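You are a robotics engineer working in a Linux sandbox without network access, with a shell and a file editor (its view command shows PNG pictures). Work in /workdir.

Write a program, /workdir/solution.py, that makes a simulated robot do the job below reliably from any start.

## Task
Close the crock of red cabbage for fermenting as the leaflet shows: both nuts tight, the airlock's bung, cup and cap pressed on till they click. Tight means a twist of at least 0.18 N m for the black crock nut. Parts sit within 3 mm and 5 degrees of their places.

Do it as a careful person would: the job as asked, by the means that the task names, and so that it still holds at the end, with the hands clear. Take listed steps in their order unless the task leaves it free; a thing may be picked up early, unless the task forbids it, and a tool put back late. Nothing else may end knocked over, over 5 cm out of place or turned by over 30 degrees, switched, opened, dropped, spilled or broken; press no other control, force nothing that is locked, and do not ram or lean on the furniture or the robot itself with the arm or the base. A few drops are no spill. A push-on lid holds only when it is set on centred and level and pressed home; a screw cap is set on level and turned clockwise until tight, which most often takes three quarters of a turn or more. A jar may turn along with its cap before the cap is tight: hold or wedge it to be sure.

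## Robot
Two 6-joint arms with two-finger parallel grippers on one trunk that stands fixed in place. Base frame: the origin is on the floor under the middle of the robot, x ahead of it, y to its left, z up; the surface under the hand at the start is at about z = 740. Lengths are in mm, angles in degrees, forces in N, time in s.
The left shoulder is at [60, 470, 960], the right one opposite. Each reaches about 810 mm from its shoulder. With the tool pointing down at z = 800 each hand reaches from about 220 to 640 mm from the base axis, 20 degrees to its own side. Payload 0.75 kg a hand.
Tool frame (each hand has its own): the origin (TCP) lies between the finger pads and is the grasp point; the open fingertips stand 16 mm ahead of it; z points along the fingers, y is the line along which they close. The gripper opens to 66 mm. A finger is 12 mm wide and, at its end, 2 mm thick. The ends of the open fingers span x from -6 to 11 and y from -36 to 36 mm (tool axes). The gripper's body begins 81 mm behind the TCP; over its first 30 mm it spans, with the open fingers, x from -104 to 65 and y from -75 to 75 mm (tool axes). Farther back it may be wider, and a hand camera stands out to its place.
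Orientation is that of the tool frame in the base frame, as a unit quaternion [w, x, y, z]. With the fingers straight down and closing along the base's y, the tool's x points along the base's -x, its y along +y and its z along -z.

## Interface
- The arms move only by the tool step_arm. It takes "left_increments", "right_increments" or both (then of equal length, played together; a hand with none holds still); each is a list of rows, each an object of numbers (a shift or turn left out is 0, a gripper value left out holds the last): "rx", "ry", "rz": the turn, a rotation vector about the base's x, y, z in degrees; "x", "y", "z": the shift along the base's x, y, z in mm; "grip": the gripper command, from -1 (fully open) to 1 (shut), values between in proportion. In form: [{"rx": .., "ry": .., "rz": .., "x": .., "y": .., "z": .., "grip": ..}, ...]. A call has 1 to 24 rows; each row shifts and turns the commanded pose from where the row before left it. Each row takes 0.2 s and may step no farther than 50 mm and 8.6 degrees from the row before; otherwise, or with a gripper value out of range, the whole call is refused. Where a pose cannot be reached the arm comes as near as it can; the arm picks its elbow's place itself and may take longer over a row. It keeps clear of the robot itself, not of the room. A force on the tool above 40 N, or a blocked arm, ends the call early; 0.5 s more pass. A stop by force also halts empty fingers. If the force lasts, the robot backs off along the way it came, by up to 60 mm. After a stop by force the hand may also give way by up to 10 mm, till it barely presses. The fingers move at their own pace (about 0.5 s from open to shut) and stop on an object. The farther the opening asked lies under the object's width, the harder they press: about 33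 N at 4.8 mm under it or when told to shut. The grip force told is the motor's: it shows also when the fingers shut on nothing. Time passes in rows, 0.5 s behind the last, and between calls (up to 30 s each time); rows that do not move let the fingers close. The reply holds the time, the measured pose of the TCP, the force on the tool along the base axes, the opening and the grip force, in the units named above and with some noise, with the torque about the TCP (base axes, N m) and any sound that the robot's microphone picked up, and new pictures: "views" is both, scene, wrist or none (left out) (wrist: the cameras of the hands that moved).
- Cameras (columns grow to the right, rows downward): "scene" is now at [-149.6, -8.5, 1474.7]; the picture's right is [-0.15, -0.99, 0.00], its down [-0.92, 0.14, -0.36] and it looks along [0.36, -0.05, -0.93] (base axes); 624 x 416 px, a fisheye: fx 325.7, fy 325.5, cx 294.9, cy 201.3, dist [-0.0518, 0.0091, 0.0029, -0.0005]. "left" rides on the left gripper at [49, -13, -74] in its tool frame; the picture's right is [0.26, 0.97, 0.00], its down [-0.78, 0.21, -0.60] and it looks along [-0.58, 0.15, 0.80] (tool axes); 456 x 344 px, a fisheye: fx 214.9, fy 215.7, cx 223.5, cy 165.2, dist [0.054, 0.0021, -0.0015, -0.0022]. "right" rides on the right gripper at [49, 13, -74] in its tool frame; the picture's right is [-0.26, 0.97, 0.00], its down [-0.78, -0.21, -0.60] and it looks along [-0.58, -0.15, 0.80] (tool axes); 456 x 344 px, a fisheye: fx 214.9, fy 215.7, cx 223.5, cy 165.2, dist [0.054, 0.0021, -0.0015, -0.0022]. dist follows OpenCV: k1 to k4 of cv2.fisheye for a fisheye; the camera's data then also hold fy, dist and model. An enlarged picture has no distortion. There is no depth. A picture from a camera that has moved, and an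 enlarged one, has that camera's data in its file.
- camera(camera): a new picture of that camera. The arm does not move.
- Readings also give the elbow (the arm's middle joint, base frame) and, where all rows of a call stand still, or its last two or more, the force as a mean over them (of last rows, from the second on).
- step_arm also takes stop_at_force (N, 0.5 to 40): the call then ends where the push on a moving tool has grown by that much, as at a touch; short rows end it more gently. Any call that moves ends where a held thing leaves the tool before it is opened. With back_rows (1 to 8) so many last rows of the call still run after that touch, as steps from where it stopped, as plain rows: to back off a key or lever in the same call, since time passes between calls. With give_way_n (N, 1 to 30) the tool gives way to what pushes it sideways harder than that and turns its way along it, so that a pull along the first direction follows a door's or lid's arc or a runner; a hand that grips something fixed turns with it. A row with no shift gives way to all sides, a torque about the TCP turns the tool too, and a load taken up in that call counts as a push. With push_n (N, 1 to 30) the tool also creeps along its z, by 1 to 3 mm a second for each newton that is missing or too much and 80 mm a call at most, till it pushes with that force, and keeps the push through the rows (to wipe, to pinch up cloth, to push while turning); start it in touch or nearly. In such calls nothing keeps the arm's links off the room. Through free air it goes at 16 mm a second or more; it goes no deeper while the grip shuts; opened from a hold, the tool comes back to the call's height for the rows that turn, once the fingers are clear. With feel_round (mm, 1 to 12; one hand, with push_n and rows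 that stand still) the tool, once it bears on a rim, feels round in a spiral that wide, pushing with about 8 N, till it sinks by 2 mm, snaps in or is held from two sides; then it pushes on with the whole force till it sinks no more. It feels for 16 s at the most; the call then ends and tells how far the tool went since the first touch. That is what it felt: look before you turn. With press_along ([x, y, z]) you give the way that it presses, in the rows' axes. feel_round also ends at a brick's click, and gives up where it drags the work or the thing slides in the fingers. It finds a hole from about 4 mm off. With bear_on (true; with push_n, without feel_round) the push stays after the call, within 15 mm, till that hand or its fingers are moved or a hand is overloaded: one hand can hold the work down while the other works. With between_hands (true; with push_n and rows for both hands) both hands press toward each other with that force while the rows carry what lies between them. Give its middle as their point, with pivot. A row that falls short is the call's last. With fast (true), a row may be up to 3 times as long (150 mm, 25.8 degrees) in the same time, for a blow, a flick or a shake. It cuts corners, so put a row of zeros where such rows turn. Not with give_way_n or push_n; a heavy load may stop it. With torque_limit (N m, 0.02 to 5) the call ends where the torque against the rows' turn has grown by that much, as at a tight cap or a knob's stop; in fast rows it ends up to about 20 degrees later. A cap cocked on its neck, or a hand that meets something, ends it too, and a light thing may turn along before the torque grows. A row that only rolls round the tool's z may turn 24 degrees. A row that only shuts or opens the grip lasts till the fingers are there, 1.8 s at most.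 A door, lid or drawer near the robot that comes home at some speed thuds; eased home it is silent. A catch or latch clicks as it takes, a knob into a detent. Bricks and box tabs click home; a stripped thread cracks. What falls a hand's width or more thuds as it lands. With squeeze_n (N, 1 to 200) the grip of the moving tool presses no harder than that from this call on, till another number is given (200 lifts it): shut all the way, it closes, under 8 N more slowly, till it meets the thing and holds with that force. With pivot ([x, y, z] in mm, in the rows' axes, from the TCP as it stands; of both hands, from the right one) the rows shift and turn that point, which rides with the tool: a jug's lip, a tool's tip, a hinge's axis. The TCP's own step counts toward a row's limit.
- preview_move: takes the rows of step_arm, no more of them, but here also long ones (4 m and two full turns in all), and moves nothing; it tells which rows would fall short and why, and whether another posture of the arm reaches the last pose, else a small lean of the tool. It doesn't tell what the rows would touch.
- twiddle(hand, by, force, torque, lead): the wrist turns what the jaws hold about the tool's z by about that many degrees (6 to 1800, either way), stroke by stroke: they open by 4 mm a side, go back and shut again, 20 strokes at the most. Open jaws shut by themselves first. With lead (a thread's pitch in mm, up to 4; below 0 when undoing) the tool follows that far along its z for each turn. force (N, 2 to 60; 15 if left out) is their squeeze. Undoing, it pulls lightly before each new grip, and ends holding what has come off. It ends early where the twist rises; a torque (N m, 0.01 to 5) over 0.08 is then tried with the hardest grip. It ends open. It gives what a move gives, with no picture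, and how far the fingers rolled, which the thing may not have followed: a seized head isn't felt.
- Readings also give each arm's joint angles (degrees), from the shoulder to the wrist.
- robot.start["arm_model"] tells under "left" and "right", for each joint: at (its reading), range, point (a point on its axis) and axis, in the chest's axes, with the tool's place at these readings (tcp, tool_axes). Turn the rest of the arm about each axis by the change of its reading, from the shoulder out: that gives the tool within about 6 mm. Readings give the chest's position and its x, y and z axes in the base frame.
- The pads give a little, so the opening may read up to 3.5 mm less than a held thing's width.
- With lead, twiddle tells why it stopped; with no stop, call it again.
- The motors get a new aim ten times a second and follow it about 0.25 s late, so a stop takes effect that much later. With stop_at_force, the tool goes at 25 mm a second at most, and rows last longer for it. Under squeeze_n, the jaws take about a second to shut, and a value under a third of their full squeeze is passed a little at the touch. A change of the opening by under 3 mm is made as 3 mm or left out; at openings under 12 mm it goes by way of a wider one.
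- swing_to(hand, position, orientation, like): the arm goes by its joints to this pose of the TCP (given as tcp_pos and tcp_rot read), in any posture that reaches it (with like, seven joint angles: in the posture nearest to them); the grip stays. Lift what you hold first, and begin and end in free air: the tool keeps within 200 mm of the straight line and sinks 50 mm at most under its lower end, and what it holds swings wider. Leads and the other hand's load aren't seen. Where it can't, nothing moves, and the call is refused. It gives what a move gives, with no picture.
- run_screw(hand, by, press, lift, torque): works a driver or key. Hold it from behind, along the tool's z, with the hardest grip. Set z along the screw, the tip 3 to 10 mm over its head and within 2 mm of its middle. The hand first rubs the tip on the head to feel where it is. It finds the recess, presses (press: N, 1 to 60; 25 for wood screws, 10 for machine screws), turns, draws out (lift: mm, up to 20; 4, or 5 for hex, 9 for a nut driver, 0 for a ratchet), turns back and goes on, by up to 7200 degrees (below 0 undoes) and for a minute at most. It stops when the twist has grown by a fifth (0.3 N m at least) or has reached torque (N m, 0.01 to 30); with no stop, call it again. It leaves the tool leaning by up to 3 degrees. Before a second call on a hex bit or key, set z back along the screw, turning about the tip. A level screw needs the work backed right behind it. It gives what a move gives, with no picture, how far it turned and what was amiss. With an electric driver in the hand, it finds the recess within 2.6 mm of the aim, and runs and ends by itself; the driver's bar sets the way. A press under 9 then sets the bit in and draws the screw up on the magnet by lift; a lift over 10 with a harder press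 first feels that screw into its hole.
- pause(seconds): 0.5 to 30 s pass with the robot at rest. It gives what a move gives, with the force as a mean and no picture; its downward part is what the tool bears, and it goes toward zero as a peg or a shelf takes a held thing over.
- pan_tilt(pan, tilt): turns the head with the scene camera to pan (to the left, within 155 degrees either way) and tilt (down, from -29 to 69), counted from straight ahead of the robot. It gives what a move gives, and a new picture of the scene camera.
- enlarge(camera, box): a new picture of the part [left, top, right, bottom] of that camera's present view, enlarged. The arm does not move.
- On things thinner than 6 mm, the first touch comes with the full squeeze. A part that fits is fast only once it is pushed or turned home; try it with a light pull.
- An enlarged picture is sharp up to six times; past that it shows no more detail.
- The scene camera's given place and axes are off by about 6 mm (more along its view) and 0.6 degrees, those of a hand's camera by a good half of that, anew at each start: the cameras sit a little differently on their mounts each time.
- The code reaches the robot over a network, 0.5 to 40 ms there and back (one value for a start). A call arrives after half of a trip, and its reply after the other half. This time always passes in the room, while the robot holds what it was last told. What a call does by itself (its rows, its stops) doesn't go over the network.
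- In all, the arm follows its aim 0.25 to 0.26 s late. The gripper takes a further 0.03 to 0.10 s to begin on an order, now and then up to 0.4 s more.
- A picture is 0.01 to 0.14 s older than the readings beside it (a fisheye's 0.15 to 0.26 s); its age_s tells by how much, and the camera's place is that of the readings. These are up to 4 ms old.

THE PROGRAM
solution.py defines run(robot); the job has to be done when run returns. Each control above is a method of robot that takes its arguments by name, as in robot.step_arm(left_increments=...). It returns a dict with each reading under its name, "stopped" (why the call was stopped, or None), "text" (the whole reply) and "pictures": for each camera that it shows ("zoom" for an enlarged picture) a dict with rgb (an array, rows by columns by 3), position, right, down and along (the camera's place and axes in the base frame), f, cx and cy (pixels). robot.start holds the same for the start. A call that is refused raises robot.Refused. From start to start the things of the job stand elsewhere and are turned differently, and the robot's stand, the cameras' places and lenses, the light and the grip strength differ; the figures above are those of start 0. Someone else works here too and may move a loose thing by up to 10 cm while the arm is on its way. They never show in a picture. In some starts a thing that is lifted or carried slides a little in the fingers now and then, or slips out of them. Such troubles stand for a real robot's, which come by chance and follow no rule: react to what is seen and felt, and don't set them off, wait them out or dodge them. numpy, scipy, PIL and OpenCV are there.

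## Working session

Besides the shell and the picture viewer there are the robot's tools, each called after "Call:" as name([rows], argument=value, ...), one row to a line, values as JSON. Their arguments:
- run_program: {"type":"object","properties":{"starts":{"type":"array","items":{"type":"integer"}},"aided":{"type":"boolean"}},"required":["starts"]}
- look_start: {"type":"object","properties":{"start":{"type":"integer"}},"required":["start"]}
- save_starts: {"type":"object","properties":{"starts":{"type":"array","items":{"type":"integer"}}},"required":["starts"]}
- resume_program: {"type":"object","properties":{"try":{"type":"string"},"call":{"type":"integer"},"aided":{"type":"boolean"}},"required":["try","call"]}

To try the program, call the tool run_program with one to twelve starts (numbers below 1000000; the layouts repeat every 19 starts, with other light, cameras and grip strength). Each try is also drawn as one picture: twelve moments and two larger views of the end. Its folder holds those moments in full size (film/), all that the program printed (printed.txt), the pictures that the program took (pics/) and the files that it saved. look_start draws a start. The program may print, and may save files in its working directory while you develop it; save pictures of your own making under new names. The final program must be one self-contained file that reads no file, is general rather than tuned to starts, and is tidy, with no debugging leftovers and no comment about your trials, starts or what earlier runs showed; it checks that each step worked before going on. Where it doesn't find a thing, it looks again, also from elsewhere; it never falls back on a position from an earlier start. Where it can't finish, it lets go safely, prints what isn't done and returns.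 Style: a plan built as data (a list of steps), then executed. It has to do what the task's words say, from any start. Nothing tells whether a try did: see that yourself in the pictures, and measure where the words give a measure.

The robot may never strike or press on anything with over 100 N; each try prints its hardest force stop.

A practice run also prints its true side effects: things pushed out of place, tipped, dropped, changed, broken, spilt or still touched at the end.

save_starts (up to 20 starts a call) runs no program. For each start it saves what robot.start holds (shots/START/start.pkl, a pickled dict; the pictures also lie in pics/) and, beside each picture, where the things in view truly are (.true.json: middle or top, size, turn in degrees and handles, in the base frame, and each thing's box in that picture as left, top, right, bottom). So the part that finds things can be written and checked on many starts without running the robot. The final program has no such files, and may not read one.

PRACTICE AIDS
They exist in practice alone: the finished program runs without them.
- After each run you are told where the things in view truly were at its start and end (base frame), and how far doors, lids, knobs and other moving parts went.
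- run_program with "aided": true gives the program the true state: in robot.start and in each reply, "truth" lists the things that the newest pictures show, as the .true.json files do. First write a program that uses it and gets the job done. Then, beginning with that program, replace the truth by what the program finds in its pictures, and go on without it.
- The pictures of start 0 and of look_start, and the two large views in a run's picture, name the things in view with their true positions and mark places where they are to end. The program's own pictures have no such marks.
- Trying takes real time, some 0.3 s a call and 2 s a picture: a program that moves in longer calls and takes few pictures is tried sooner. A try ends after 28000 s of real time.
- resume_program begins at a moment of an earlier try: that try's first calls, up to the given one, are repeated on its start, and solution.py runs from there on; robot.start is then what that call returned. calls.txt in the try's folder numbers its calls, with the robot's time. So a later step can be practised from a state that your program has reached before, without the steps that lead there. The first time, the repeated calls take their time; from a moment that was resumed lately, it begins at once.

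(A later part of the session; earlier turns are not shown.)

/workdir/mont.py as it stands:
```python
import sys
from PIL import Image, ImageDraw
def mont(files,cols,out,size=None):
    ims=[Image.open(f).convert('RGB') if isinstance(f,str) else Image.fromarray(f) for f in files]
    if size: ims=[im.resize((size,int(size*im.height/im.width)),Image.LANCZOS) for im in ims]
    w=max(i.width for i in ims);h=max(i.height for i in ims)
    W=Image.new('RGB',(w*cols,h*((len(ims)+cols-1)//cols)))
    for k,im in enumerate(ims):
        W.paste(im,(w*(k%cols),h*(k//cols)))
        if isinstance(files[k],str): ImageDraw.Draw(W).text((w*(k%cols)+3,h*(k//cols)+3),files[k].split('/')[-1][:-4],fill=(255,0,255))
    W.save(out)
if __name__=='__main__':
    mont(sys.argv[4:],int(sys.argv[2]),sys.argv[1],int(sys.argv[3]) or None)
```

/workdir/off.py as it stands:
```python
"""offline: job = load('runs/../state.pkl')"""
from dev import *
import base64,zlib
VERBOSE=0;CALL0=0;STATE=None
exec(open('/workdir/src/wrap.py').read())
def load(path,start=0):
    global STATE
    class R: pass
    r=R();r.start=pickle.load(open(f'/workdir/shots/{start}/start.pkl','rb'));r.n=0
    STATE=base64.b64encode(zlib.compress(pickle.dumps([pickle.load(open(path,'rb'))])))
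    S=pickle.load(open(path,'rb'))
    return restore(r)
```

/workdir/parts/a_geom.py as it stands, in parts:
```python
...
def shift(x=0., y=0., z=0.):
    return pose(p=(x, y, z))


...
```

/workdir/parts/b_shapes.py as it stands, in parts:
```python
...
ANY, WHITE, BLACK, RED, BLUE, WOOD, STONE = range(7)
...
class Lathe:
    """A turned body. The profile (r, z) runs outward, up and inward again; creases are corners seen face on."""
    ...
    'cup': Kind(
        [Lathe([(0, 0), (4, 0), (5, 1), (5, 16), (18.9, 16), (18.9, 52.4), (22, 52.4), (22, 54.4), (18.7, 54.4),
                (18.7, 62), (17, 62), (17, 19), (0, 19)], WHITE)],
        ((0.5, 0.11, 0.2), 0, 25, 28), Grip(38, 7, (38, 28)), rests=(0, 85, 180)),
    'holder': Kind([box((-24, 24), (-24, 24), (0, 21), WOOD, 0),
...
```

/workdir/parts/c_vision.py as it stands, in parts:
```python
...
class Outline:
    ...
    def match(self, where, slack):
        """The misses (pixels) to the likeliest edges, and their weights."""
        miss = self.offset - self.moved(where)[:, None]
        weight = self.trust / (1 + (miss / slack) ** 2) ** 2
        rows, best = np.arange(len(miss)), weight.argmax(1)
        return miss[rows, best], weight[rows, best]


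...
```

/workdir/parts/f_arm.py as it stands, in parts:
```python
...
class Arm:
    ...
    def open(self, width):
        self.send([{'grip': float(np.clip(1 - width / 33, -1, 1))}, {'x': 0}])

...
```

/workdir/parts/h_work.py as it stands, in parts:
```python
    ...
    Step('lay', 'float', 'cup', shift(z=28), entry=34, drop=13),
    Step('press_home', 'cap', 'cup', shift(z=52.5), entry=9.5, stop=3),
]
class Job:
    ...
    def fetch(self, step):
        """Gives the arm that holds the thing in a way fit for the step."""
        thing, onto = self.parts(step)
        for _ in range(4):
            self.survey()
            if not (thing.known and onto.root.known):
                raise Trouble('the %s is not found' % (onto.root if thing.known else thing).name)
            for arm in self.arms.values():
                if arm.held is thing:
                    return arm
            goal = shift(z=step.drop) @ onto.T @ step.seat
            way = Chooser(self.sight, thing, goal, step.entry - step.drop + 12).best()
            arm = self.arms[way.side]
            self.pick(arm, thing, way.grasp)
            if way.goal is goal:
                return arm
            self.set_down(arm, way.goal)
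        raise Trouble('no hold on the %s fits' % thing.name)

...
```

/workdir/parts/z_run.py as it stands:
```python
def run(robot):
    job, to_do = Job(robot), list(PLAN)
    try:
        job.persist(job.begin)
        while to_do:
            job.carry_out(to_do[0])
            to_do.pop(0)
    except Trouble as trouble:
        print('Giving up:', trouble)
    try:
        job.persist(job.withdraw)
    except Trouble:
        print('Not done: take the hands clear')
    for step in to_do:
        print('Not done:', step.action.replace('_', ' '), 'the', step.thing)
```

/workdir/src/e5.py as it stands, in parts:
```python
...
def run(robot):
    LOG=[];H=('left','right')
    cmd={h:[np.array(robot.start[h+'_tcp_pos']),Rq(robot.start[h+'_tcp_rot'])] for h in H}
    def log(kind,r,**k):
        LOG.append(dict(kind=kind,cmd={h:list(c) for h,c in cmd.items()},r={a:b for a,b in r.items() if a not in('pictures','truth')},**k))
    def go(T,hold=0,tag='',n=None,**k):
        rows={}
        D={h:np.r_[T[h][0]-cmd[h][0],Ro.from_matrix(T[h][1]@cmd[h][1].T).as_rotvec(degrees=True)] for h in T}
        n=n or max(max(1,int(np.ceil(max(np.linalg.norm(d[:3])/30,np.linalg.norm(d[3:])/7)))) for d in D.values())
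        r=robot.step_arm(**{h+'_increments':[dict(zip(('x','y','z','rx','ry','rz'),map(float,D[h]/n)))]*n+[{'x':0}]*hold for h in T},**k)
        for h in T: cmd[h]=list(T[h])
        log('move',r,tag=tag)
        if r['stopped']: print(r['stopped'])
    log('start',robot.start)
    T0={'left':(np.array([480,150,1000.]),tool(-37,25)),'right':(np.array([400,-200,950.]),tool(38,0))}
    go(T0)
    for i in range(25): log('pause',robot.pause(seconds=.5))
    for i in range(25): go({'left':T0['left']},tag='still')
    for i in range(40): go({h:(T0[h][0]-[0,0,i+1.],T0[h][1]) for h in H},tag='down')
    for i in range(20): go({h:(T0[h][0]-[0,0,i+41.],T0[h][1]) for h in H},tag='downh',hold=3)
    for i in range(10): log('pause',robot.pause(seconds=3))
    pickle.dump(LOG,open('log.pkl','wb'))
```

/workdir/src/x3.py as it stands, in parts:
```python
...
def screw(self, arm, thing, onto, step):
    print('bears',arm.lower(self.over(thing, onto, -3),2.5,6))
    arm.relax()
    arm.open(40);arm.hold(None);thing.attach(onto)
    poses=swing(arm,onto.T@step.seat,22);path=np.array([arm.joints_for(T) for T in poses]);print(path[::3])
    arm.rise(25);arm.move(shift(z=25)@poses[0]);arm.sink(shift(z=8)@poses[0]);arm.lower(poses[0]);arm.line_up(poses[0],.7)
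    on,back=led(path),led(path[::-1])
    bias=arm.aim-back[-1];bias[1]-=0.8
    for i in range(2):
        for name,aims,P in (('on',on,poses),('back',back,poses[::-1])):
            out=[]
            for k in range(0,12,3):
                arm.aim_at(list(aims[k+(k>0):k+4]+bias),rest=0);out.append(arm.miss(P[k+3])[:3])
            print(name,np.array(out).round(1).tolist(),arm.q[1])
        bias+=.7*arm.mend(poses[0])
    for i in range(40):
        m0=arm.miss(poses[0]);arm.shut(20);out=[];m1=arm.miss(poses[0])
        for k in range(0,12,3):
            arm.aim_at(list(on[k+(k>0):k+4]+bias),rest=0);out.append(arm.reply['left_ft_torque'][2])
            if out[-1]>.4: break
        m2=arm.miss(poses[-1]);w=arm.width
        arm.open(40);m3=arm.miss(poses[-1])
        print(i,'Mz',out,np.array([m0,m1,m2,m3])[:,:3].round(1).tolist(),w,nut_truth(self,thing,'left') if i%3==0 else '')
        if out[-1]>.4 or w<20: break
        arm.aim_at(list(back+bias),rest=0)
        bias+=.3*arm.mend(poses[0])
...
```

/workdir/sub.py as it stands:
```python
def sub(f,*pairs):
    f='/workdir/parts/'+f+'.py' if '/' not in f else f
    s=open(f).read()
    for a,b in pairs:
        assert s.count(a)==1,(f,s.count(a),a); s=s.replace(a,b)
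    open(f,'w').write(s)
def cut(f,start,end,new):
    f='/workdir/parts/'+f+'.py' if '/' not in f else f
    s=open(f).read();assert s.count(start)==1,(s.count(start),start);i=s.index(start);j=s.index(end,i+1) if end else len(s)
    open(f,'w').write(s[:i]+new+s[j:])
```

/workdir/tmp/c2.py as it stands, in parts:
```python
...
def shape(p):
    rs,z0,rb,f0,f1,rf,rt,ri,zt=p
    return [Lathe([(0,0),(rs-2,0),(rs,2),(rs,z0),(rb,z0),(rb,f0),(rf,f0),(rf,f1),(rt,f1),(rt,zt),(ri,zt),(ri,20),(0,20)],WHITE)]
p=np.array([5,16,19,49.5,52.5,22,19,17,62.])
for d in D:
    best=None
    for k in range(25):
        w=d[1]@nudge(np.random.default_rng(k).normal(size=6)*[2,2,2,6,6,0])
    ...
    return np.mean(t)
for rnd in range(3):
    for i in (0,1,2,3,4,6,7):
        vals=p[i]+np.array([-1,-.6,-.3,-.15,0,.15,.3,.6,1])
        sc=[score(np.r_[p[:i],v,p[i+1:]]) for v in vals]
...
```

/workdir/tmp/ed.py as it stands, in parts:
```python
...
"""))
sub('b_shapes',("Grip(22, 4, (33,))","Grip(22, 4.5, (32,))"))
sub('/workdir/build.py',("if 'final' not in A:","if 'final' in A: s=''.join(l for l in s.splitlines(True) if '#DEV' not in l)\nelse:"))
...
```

View /workdir/tmp/m.png

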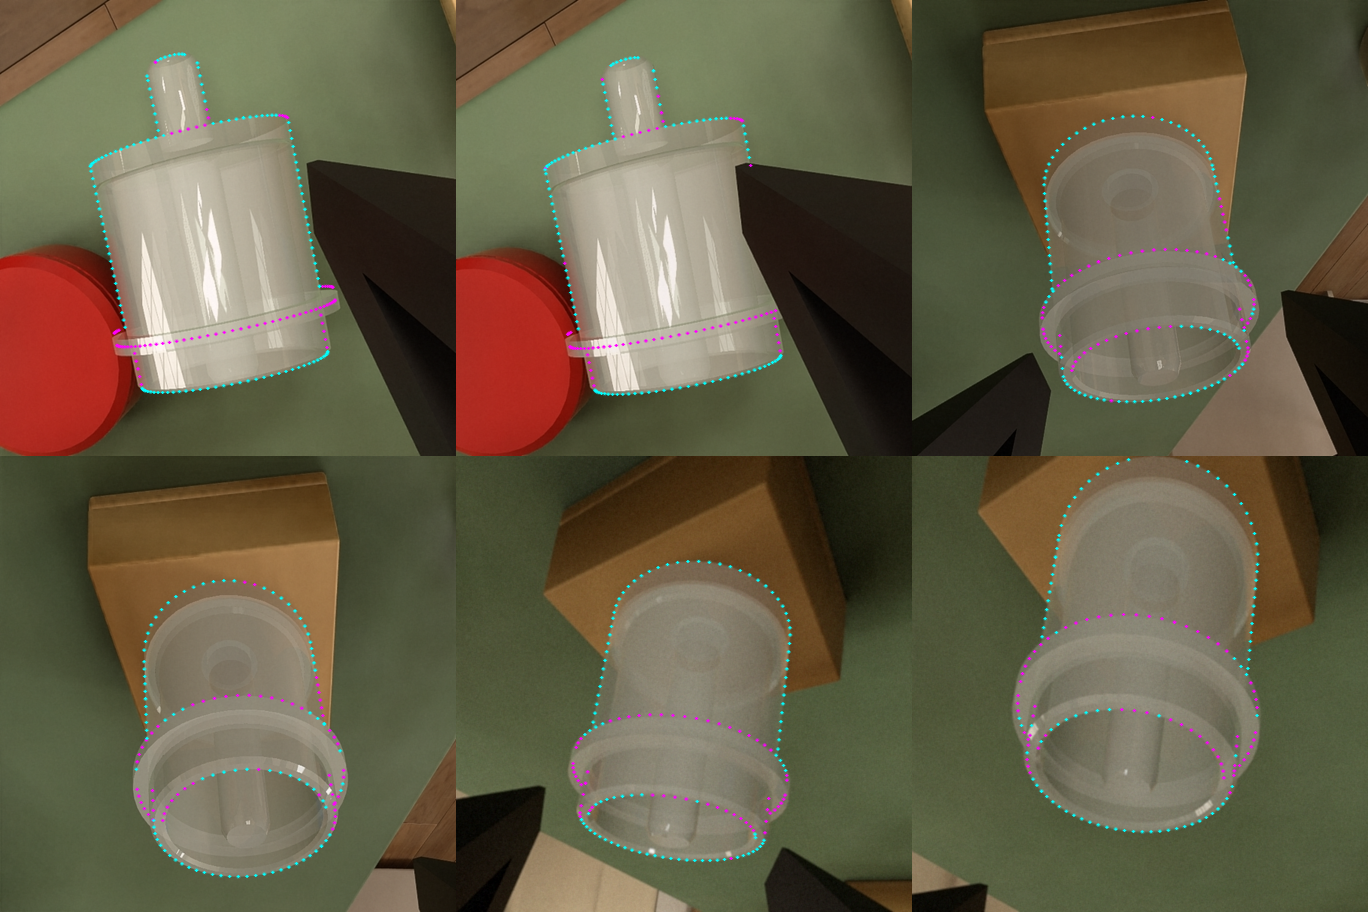

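```bash
cd /workdir; python3 - <<'E'
s=open('tmp/c2.py').read()
s=s.replace("p=np.array([5,16,19,49.5,52.5,22,19,17,62.])","p=np.array([5,16,19.3,51,53.6,22.2,19.3,17.5,62.])").replace("(0,1,2,3,4,6,7)","(5,3,4,2,6,7,1)").replace("range(3):","range(2):").replace("range(25)","range(10)")
open('tmp/c2.py','w').write(s)
E
time ./py tmp/c2.py
```

```text
0.53 0.52 0.47 0.52 0.47 0.56 0.41 
[ 5.   15.85 19.9  50.85 53.6  23.2  19.3  17.2  62.  ] 0.6244716913823841
[ 5.   15.85 19.9  50.7  53.6  23.2  19.3  17.5  62.  ] 0.6312388664430039
real	0m40.772s
user	0m40.125s
sys	0m0.894s
```

View /workdir/tmp/m.png

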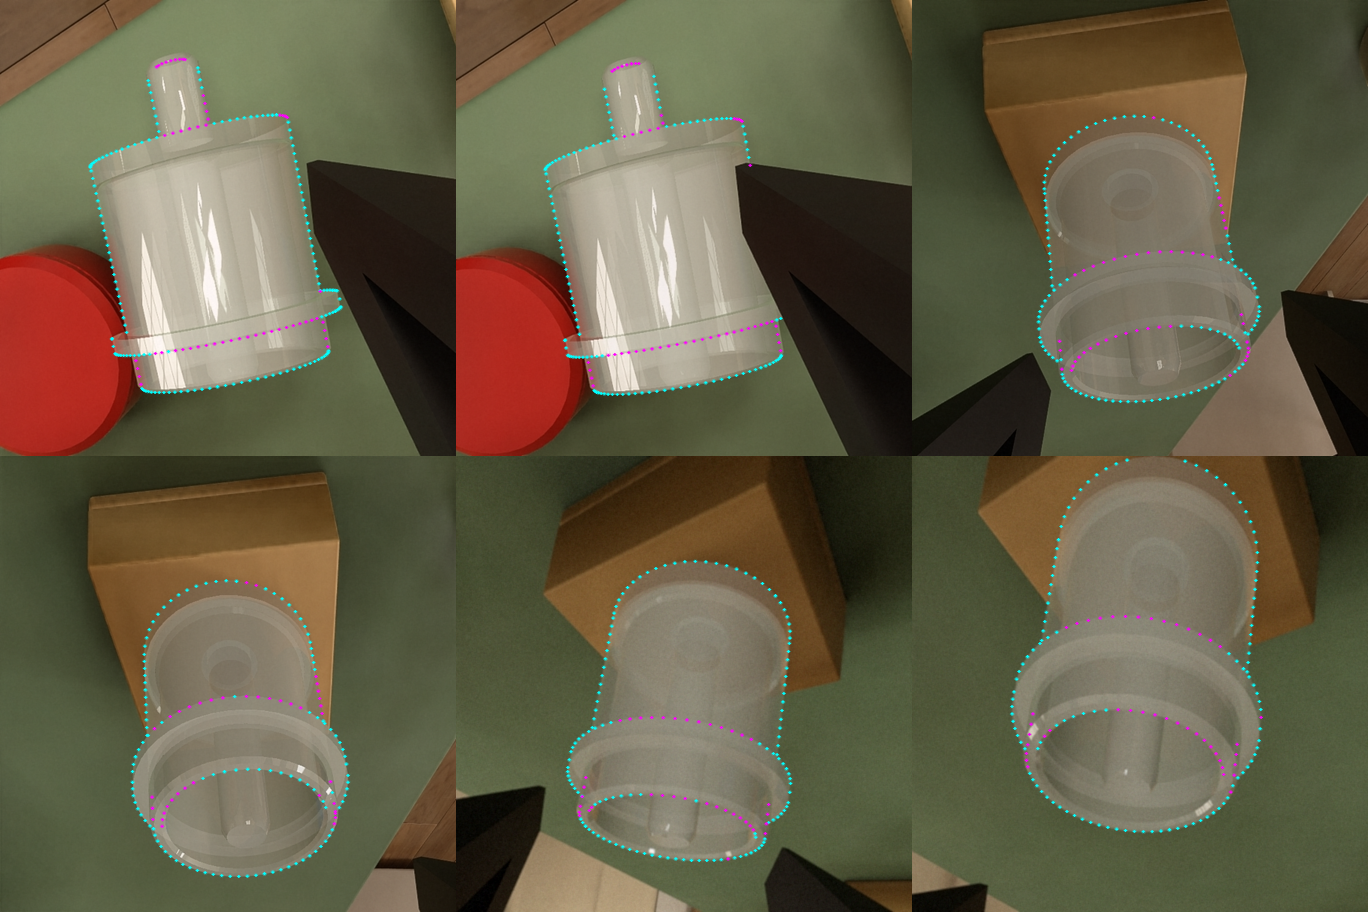

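```bash
cd /workdir; python3 - <<'E'
s=open('tmp/c2.py').read()
s=s.replace("p=np.array([5,16,19.3,51,53.6,22.2,19.3,17.5,62.])","p=np.array([4.8,18,19,51.2,54,22,19,17,62.])").replace("(5,3,4,2,6,7,1)","(2,6,3,4,7,1,0)").replace("for k in range(10)","for k in range(14)")
s=s.replace("[-1,-.6,-.3,-.15,0,.15,.3,.6,1]","[-.7,-.4,-.2,-.1,0,.1,.2,.4,.7]")
open('tmp/c2.py','w').write(s)
E
time ./py tmp/c2.py; python3 - <<'E'
import pickle
L=pickle.load(open('/workdir/runs/034_start3/log.pkl','rb'))
for n,name,k,r in L[::-1]:
    if r.get('truth') and len(r['truth'])>10:
        for t in r['truth']: print(t['name'],t['centre'],t['foot_top_z'],t['tilt'])
        break
E
```

```text
0.71 0.69 0.63 0.64 0.73 0.75 0.65 
[ 4.8 17.9 19.  50.8 54.1 22.  18.3 16.8 62. ] 0.6414366027127342
[ 4.8 17.9 19.  50.9 54.1 22.  18.3 16.7 62. ] 0.6480947696686722
red cabbage crock [471.0, 66.0, 806.0] [740.0, 873.0] 0
crock gasket [471.0, 66.0, 844.0] [840.0, 849.0] 0
crock lid [472.0, 67.0, 863.0] [849.0, 877.0] 0
airlock float [473.0, 66.0, 920.0] [901.0, 939.0] 0
black crock nut [469.0, -29.0, 868.0] [859.0, 877.0] 0
black crock nut [474.0, 161.0, 868.0] [859.0, 877.0] 0
airlock bung [472.0, 67.0, 877.0] [865.0, 889.0] 0
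airlock cup [472.0, 67.0, 904.0] [873.0, 935.0] 0
airlock cap [472.0, 67.0, 936.0] [925.0, 946.0] 0
fermenting crock leaflet [685.0, 88.0, 943.0] [810.0, 1075.0] 0
airlock holder [297.0, -58.0, 750.0] [740.0, 761.0] 0
real	0m43.529s
user	0m42.693s
sys	0m1.307s
Traceback (most recent call last):
  File "<stdin>", line 5, in <module>
KeyError: 'foot_top_z'
```

View /workdir/tmp/m.png

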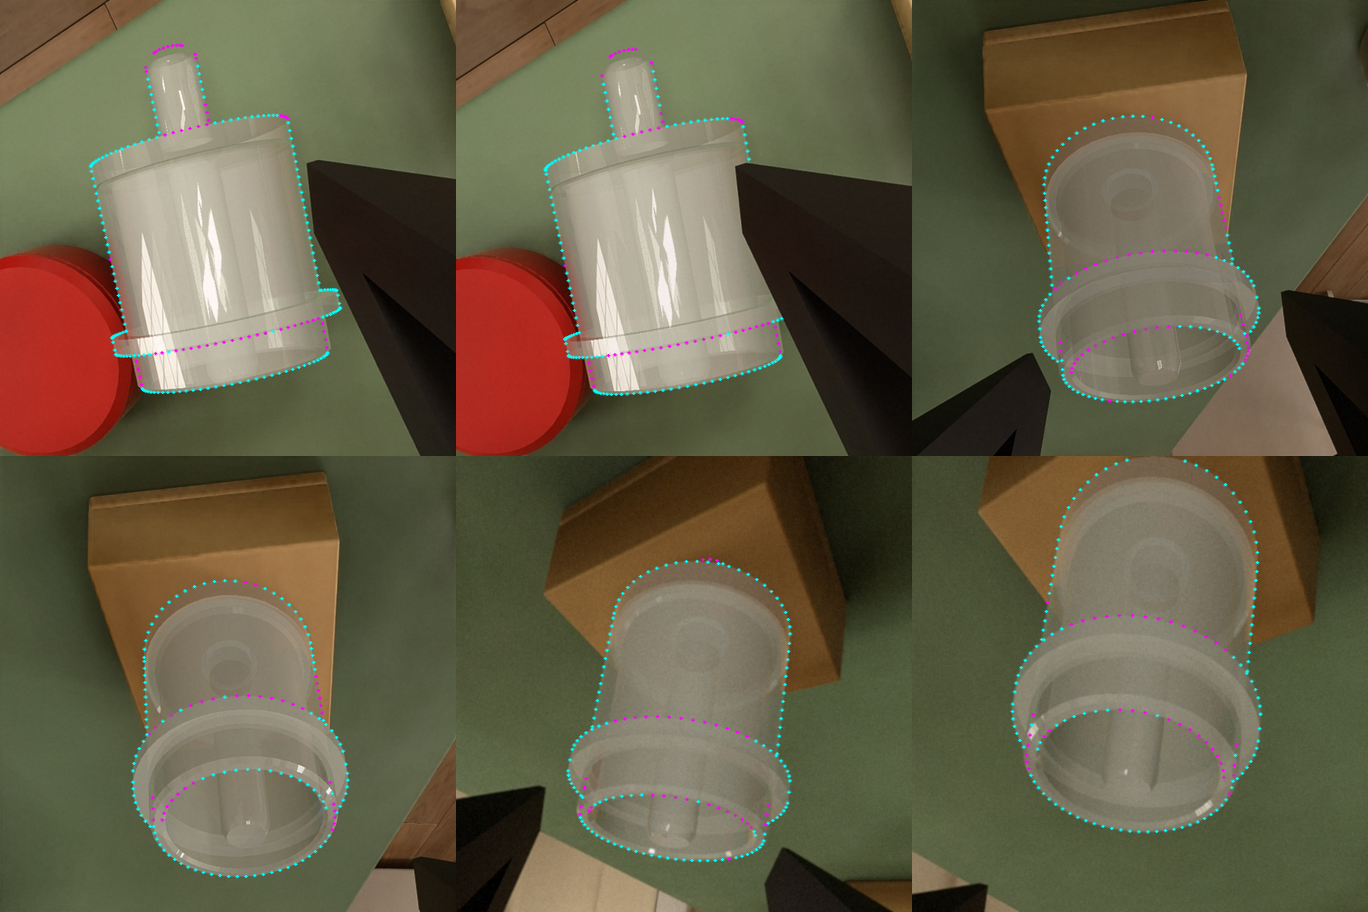

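```bash
cd /workdir; python3 - <<'E'
s=open('tmp/c2.py').read()
s=s.replace("p=np.array([4.8,18,19,51.2,54,22,19,17,62.])","p=np.array([4.8,16,19,49,52,22,18.3,17,60.,58])").replace("(2,6,3,4,7,1,0)","(6,9,8,3,4,7)")
s=s.replace("ri,zt=p","ri,zt,zc=p").replace("(rt,f1),(rt,zt),(ri,zt),(ri,20),(0,20)],WHITE)]","(rb,f1),(rb,zc),(rt,zt),(ri,zt),(ri,20),(0,20)],WHITE)]")
open('tmp/c2.py','w').write(s)
E
time ./py tmp/c2.py
```

```text
0.80 0.77 0.73 0.71 0.88 0.83 0.79 
[ 4.8 16.  19.  48.8 52.  22.  18.2 16.8 60.  58.7] 0.6635906180583042
[ 4.8 16.  19.  48.9 52.1 22.  18.2 16.8 60.  59.1] 0.6802380711184611
real	0m39.169s
user	0m38.361s
sys	0m1.233s
```

View /workdir/tmp/m.png

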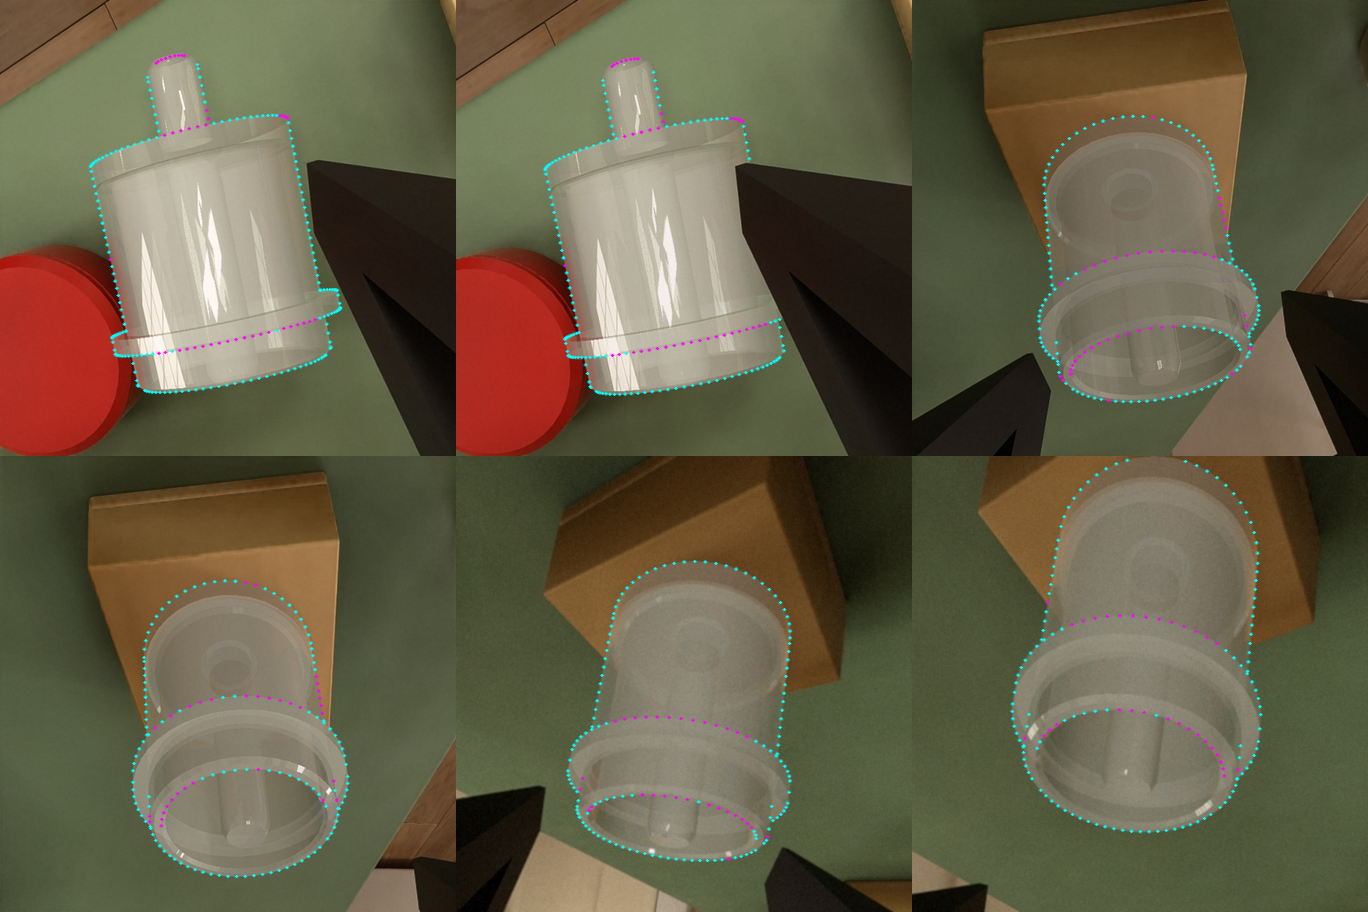

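```bash
cd /workdir; cat > tmp/e.py <<'E'
from sub import *
cut('b_shapes',"        [Lathe([(0, 0), (4, 0), (5, 1), (5, 16)","        ((0.5, 0.11, 0.2)","""        [Lathe([(0, 0), (3.4, 0), (4.9, 1.3), (4.9, 16), (19, 16), (19, 49), (22, 49), (22, 52), (19, 52), (19, 59.1),
                (18.2, 60), (16.8, 60), (16.8, 20), (0, 20)], WHITE), Lathe([(5, 20), (5, 62), (0, 62)], drawn=False)],
""")
sub('h_work',("shift(z=52.5), entry=9.5","shift(z=52), entry=10"))
E
./py tmp/e.py; cd runs; ls 034_start3/v1[34]*t.jpg | tr '\n' ' '; grep -v "stops so" 034_start3/printed.txt | grep -n "cap\|flo" | cut -c1-150 | tail -50
```

```text
034_start3/v1308_right.jpg 034_start3/v1310_right.jpg 034_start3/v1319_left.jpg 034_start3/v1322_left.jpg 034_start3/v1326_left.jpg 034_start3/v1331_left.jpg 034_start3/v1334_left.jpg 034_start3/v1335_left.jpg 034_start3/v1336_left.jpg 034_start3/v1341_left.jpg 034_start3/v1342_left.jpg 034_start3/v1343_left.jpg 034_start3/v1354_left.jpg 034_start3/v1355_left.jpg 034_start3/v1356_left.jpg 034_start3/v1373_left.jpg 034_start3/v1374_left.jpg 034_start3/v1375_left.jpg 034_start3/v1381_left.jpg 034_start3/v1383_left.jpg 034_start3/v1396_right.jpg 034_start3/v1399_right.jpg 034_start3/v1405_right.jpg 034_start3/v1409_right.jpg 034_start3/v1414_right.jpg 034_start3/v1415_right.jpg 034_start3/v1416_right.jpg 034_start3/v1421_right.jpg 034_start3/v1422_right.jpg 034_start3/v1423_right.jpg 034_start3/v1435_right.jpg 034_start3/v1436_right.jpg 034_start3/v1437_right.jpg 034_start3/v1457_right.jpg 034_start3/v1458_right.jpg 034_start3/v1459_right.jpg 034_start3/v1467_right.jpg 034_start3/v1469_right.jpg 179:   vs truth: float [4, 3, 2] t2/1 @[470.0, 68.0, 993.0] [974.0, 1013.0]; cup [5, 2, 0] t1/0 @[472.0, 67.0, 904.0] [873.0, 935.0]
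180:>> 1340 check left float
181:   v1341 left flo:0.62(0.2,0.1)
184:   v1344 scene flo:0.10
188:   vs truth: float [4, 3, 3] t2/1 @[471.0, 67.0, 974.0] [954.0, 993.0]; cup [5, 2, 0] t1/0 @[472.0, 67.0, 904.0] [873.0, 935.0]
189:>> 1353 check left float
190:   v1354 left flo:0.53(0.1,0.1)
193:   v1357 scene flo:0.10
197:   vs truth: float [4, 3, 4] t1/2 @[472.0, 67.0, 956.0] [937.0, 976.0]; cup [5, 2, 0] t0/0 @[472.0, 67.0, 904.0] [873.0, 935.0]
198:>> 1372 check left float
199:   v1373 left flo:0.45(0.2,0.1)
202:   v1376 scene flo:0.00
206:   vs truth: float [4, 3, 3] t2/1 @[473.0, 67.0, 930.0] [911.0, 949.0]; cup [5, 2, 0] t0/0 @[472.0, 67.0, 904.0] [873.0, 935.0]
207:>> 1378 leave left float
208:   v1381 left flo:0.33
209:laid float [   0.25   -0.39   40.01   -1.16   -0.25 -100.17] [np.False_, np.False_]
210:   v1383 left flo:0.20
211:   v1387 scene flo:0.23
212:   vs truth: float [4, 4, -1] t1/0 @[473.0, 66.0, 920.0] [901.0, 939.0]; cup [5, 2, 0] t0/0 @[472.0, 67.0, 904.0] [873.0, 935.0]
213:>> 1390 carry_out cap
215:   v1391 scene cro:0.57(0.5,0.1) cap:0.85(1.5,0.0) hol:0.77(0.7,0.0)
216:   vs truth: crock [6, 3, 1] t0/0; gasket [7, 2, 3] t1/0; lid [4, 2, 1] t0/0; float [4, 3, 0] t0/0; nut [4, 2, 1] t0/0; nut [6, 3, -1] t1/0; bung 
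217:>> 1391 pick right cap
218:   v1396 right cap:0.80(1.6,1.4)
219:   v1399 right cap:0.78(0.4,0.9)
220:gripped cap 45.2 32.0
221:   v1405 right cap:0.63(0.8,0.5)
222:   v1409 right cap:0.44(1.6,0.5)
223:   vs truth: cap [6, 1, 0] t0/1 @[319.0, -208.0, 795.0] [784.0, 806.0]
224:>> 1413 check right cap
225:   v1414 right cap:0.73(0.3,0.3)
228:   v1417 scene cap:0.70(0.9,0.1)
232:   vs truth: cup [5, 2, 0] t0/0 @[472.0, 67.0, 904.0] [873.0, 935.0]; cap [5, 3, 2] t2/1 @[469.0, 66.0, 983.0] [972.0, 994.0]
233:>> 1420 check right cap
234:   v1421 right cap:0.71(0.3,0.2)
237:   v1424 scene cap:0.73(0.6,0.1)
241:   vs truth: cup [5, 2, 0] t0/0 @[472.0, 67.0, 904.0] [873.0, 935.0]; cap [6, 3, 2] t1/1 @[470.0, 67.0, 962.0] [951.0, 973.0]
242:>> 1434 check right cap
243:   v1435 right cap:0.70(0.2,0.1)
246:   v1438 scene cap:0.76(1.0,0.0)
250:   vs truth: cup [5, 2, 1] t2/0 @[472.0, 67.0, 904.0] [873.0, 935.0]; cap [5, 3, 2] t1/2 @[472.0, 66.0, 951.0] [939.0, 962.0]
251:>> 1456 check right cap
252:   v1457 right cap:0.61(0.4,0.7)
255:   v1460 scene cap:0.76(3.7,0.1)
259:   vs truth: cup [5, 2, 1] t1/0 @[472.0, 67.0, 904.0] [873.0, 935.0]; cap [6, 3, 1] t3/2 @[472.0, 67.0, 937.0] [925.0, 948.0]
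262:   v1467 right cap:0.73(0.3,3.5)
263:laid cap [   0.98   -0.56   52.09   -2.11    2.22 -169.79] [np.True_, np.True_]
264:   v1469 right cap:0.72(1.1,1.4)
267:   vs truth: crock [6, 3, 1] t0/0; gasket [7, 2, 3] t1/0; lid [4, 2, 1] t0/0; float [3, 3, 1] t1/0; nut [4, 2, 1] t0/0; nut [6, 3, -1] t1/0; bung 
268:   vs truth: crock [6, 3, 1] t0/0; gasket [7, 2, 3] t1/0; lid [4, 2, 1] t0/0; float [3, 3, 1] t1/0; nut [4, 2, 1] t0/0; nut [6, 3, -1] t1/0; bung 
```

```bash
cd /workdir/runs; python3 ../mont.py ../tmp/m.png 3 456 034_start3/v1399_right.jpg 034_start3/v1409_right.jpg 034_start3/v1469_right.jpg 034_start3/v1341_left.jpg 034_start3/v1373_left.jpg 034_start3/v1381_left.jpg; grep -v "stops so" 035_start9/printed.txt | cut -c1-170 | awk '/carry_out weight/{f=1} f' | head -75
```

```text
>> 136 carry_out weight
>> 136 survey 
   v0139 scene lea:0.88(9.7,0.1) cro:0.82(1.4,0.2) lid:0.79(1.6,0.0) gas:0.67(0.7,0.0) wei:0.82(1.7,0.0) cap:0.84(1.6,0.0) bun:0.51(2.8,0.1) lef:0.88(0.6,0.0) rig:0.86(1.
   vs truth: crock [1, 2, 0] t0/0; press [1, 2, 0] t0/0; weight [0, 2, 0] t0/0; gasket [1, 3, 0] t0/0; lid [1, 0, 0] t0/0; float [2, 0, 0] t0/0; nut [0, 1, 0] t0/0; nut [
>> 139 pick left weight
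   v0143 left wei:0.77(1.1,0.4)
   v0146 left wei:0.76(0.3,0.2)
   v0153 left wei:0.77(0.4,0.4)
gripped weight 53.1 32.7
   v0156 left wei:0.81(0.6,0.3)
   vs truth: weight [0, 2, 0] t1/0 @[301.0, 319.0, 796.0] [784.0, 808.0]
>> 159 check left weight
offset [-0.18 -1.97 73.29 -4.05 10.34 -0.11] [np.True_, np.True_, np.True_, np.True_]
   v0160 scene wei:0.45(5.0,10.4) cro:0.83(0.6,0.2) pre:0.48(2.0,0.3)
   v0161 left wei:0.35
   v0162 left cro:0.84(0.9,0.3)
   v0163 left pre:0.71(1.0,0.1)
   vs truth: press [1, 2, 0] t0/0 @[469.0, 182.0, 816.0] [795.0, 837.0]; weight [5, 1, 1] t11/1 @[467.0, 181.0, 884.0] [872.0, 897.0]
>> 164 check left weight
offset [-1.1   0.59 47.88  0.34  0.7   0.17] [np.True_, np.True_, np.True_, np.True_]
   v0165 scene wei:0.41 cro:0.80(1.1,0.1) pre:0.45(1.1,0.1)
   v0166 left wei:0.20
   v0167 left cro:0.80(0.9,0.1)
   v0168 left pre:0.69(0.6,0.0)
   vs truth: press [1, 2, 0] t0/0 @[469.0, 182.0, 816.0] [795.0, 837.0]; weight [5, 1, 1] t1/11 @[464.0, 183.0, 859.0] [842.0, 876.0]
>> 173 check left weight
offset [ 0.07 -1.12 44.23 -0.02 -0.21 -0.19] [np.True_, np.True_, np.False_, np.True_]
   v0174 scene wei:0.36 cro:0.79(0.9,0.1) pre:0.36
   v0175 left wei:0.20
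   v0176 left cro:0.79(0.7,0.0)
   v0177 left pre:0.69(0.6,0.0)
   vs truth: press [1, 2, 0] t0/0 @[469.0, 182.0, 816.0] [795.0, 837.0]; weight [5, 1, 1] t0/11 @[465.0, 181.0, 855.0] [838.0, 872.0]
>> 198 check left weight
offset [ 1.93 -1.37 20.39 -0.91 -1.09 -0.13] [np.True_, np.True_, False, np.True_]
   v0199 scene wei:0.34 cro:0.79(1.0,0.1) pre:0.00
   v0200 left wei:0.19
   v0201 left cro:0.65(0.3,0.1)
   v0202 left pre:0.51(2.5,0.4)
   vs truth: press [3, 1, 0] t0/0 @[466.0, 182.0, 816.0] [795.0, 837.0]; weight [5, 1, 2] t1/11 @[466.0, 181.0, 831.0] [814.0, 848.0]
>> 203 check left weight
offset [ 1.82  0.8  76.84 -0.24 -0.31  0.02] [np.True_, np.True_, np.True_, np.True_]
   v0204 scene wei:0.44(2.7,0.2) cro:0.81(0.7,0.0) pre:0.49(3.6,0.0)
   v0205 left wei:0.27
   v0206 left cro:0.78(1.5,0.0)
   v0207 left pre:0.64(2.5,0.2)
   vs truth: press [3, 2, 0] t0/0 @[466.0, 182.0, 816.0] [795.0, 837.0]; weight [7, 3, 3] t0/10 @[464.0, 182.0, 886.0] [869.0, 903.0]
>> 208 check left weight
offset [ 0.99 -1.73 60.48 -0.64 -0.05 -0.1 ] [np.True_, np.True_, np.True_, np.True_]
   v0209 scene wei:0.43(1.4,0.5) cro:0.80(0.8,0.0) pre:0.42(3.1,0.1)
   v0210 left wei:0.21
   v0211 left cro:0.79(0.7,0.0)
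   v0212 left pre:0.60(1.9,0.1)
   vs truth: press [2, 2, 0] t0/0 @[466.0, 182.0, 816.0] [795.0, 837.0]; weight [6, 2, 3] t1/10 @[463.0, 180.0, 870.0] [853.0, 887.0]
>> 219 check left weight
offset [ 0.1  -0.84 43.68 -0.02 -0.2   0.05] [np.True_, np.True_, np.False_, np.True_]
   v0220 scene wei:0.36 cro:0.79(0.9,0.0) pre:0.30
   v0221 left wei:0.22
   v0222 left cro:0.68(0.7,0.1)
   v0223 left pre:0.66(1.5,0.1)
   vs truth: press [2, 2, 0] t0/0 @[466.0, 182.0, 816.0] [795.0, 837.0]; weight [6, 2, 3] t0/11 @[462.0, 181.0, 853.0] [836.0, 871.0]
>> 239 check left weight
offset [ 3.45  0.32 22.67 -0.32 -0.86  0.07] [np.True_, np.True_, False, np.True_]
   v0240 scene wei:0.27 cro:0.79(0.9,0.1) pre:0.00
   v0241 left wei:0.18
   v0242 left cro:0.62(0.7,0.1)
   v0243 left pre:0.62(1.5,0.1)
   vs truth: press [2, 1, 0] t0/0 @[466.0, 183.0, 816.0] [795.0, 837.0]; weight [6, 1, 3] t1/12 @[465.0, 183.0, 832.0] [815.0, 850.0]
>> 244 check left weight
offset [-1.48 -2.47 71.49  0.47 -0.36 -0.2 ] [np.True_, np.True_, np.True_, np.True_]
   v0245 scene wei:0.41 cro:0.80(0.5,0.1) pre:0.47(2.7,1.1)
   v0246 left wei:0.21
   v0247 left cro:0.78(1.1,0.2)
   v0248 left pre:0.56(0.6,0.4)
   vs truth: press [2, 2, 1] t1/0 @[466.0, 184.0, 816.0] [795.0, 837.0]; weight [6, 3, 2] t1/11 @[460.0, 181.0, 882.0] [864.0, 899.0]
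>> 249 check left weight
```

View /workdir/tmp/m.png

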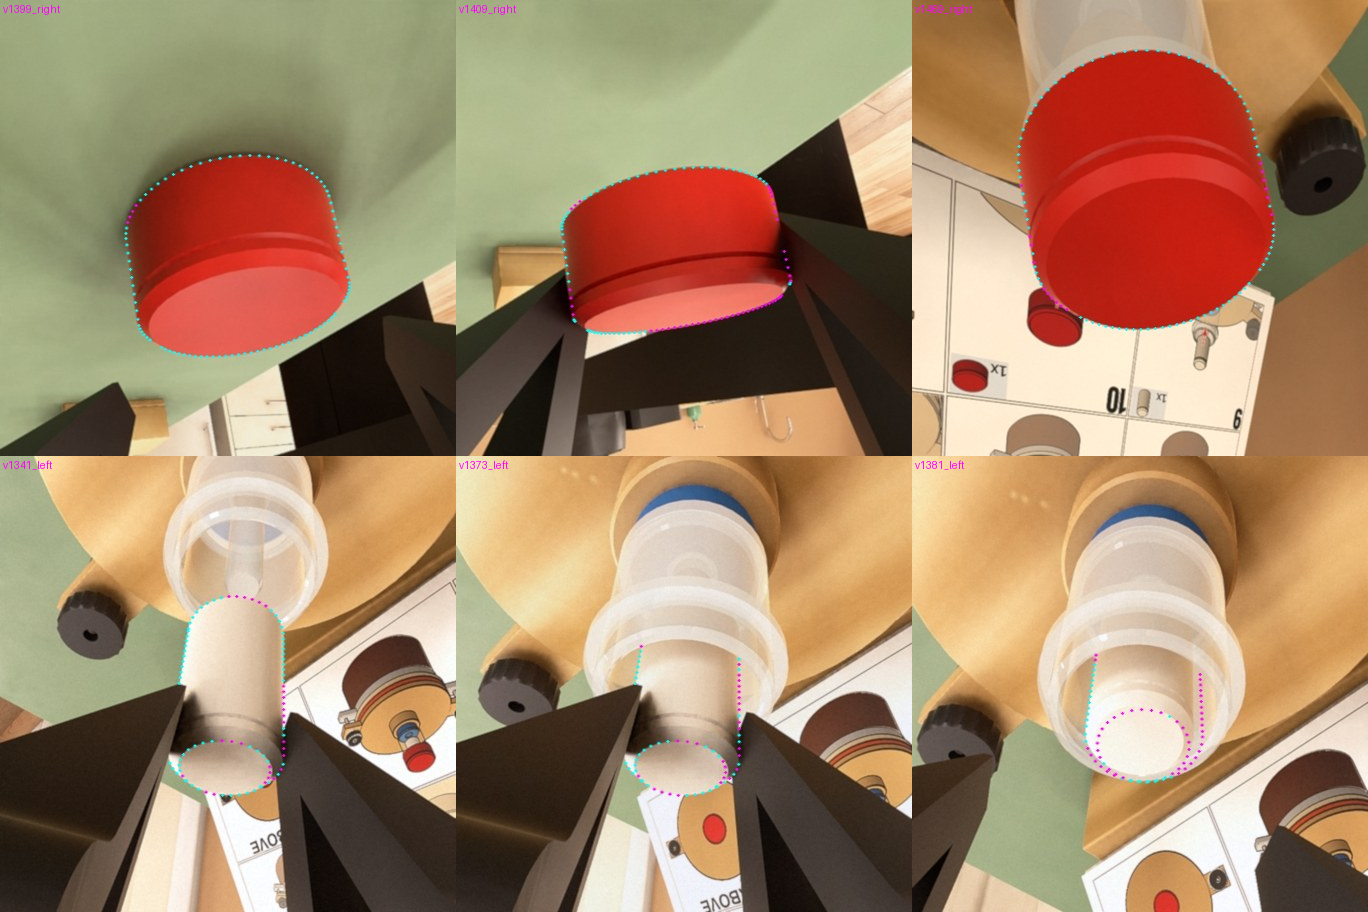

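```bash
cd /workdir; cat > steps.py <<'E'
"""steps.py RUN : calls per step, troubles"""
import sys,glob,re
for d in sorted(glob.glob('runs/%s_start*'%sys.argv[1]),key=lambda d:int(d.split('start')[1])):
    out=[];last=None;extra=[]
    for l in open(d+'/printed.txt'):
        m=re.match(r'>> (\d+) (carry_out|withdraw) ?(.*)',l)
        if m:
            if last: out.append('%s:%d%s'%(last[1],int(m[1])-last[0],''.join(extra)))
            last=(int(m[1]),''.join(w[:3] for w in m[3].split()));extra=[]
        elif l.startswith('Trouble'):
            t='['+l[9:].strip().replace('the ','')[:42]+']'
            if extra and extra[-1].startswith(t): extra[-1]+='*'
            else: extra.append(t)
        elif 'MOVED' in l: extra.append('{%s}'%l.split()[1])
        elif 'set_down' in l: extra.append('~')
        elif l.startswith(('Traceback','Not done')): extra.append('!')
    print(d[5:],' '.join(out),''.join(extra))
E
python3 steps.py 035; grep -h MOVED runs/035*/printed.txt | cut -c1-140 | head -40
```

```text
035_start0 pre:171[press does not sit in its place] wei:80 gas:58 lid:393[crock is not where it was]*~[crock is not where it was]{crock} lefnut:245 rignut:269 rignut:47 lefnut:151 rignut:26 bun:76 cup:22[no grasp reaches cup]****** !!!
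035_start1 pre:86 wei:74 gas:55 lid:73 lefnut:298 rignut:402 rignut:14 lefnut:36 rignut:21 bun:84 cup:68[cup is not where it was]****** !!!
035_start4 pre:88 wei:201[weight does not go into its place] gas:68 lid:43[no grasp reaches lid]****** !!!!!!!!!!
035_start6 pre:85 wei:150 gas:59 lid:261[crock is not where it was]*~[crock is not where it was]*~[crock is not where it was]*~[crock is not where it was] ~!!!!!!!!!!
035_start7 pre:78 wei:84 gas:58 lid:255[lid does not go into its place] lefnut:279 rignut:353 rignut:25 lefnut:79 rignut:31 bun:105 cup:129[cup is not where it was]****** !!!
035_start8 pre:88 wei:83 gas:56 lid:42[no grasp reaches lid]****** !!!!!!!!!!
035_start9 pre:70 wei:614[weight does not go into its place]*~[weight does not sit in its place][weight is not where it was]*** !!!!!!!!!!!!
035_start11 pre:74 wei:131 gas:57 lid:75 lefnut:307 rignut:250 rignut:40 lefnut:97 rignut:32 bun:92[right arm was stopped: stopped in row 2 (r] cup:123[cup is not where it was]****** !!!
   MOVED crock [521.0, 12.0, 806.0] -> [518.0, 10.0, 806.0] between 576 and 577
```

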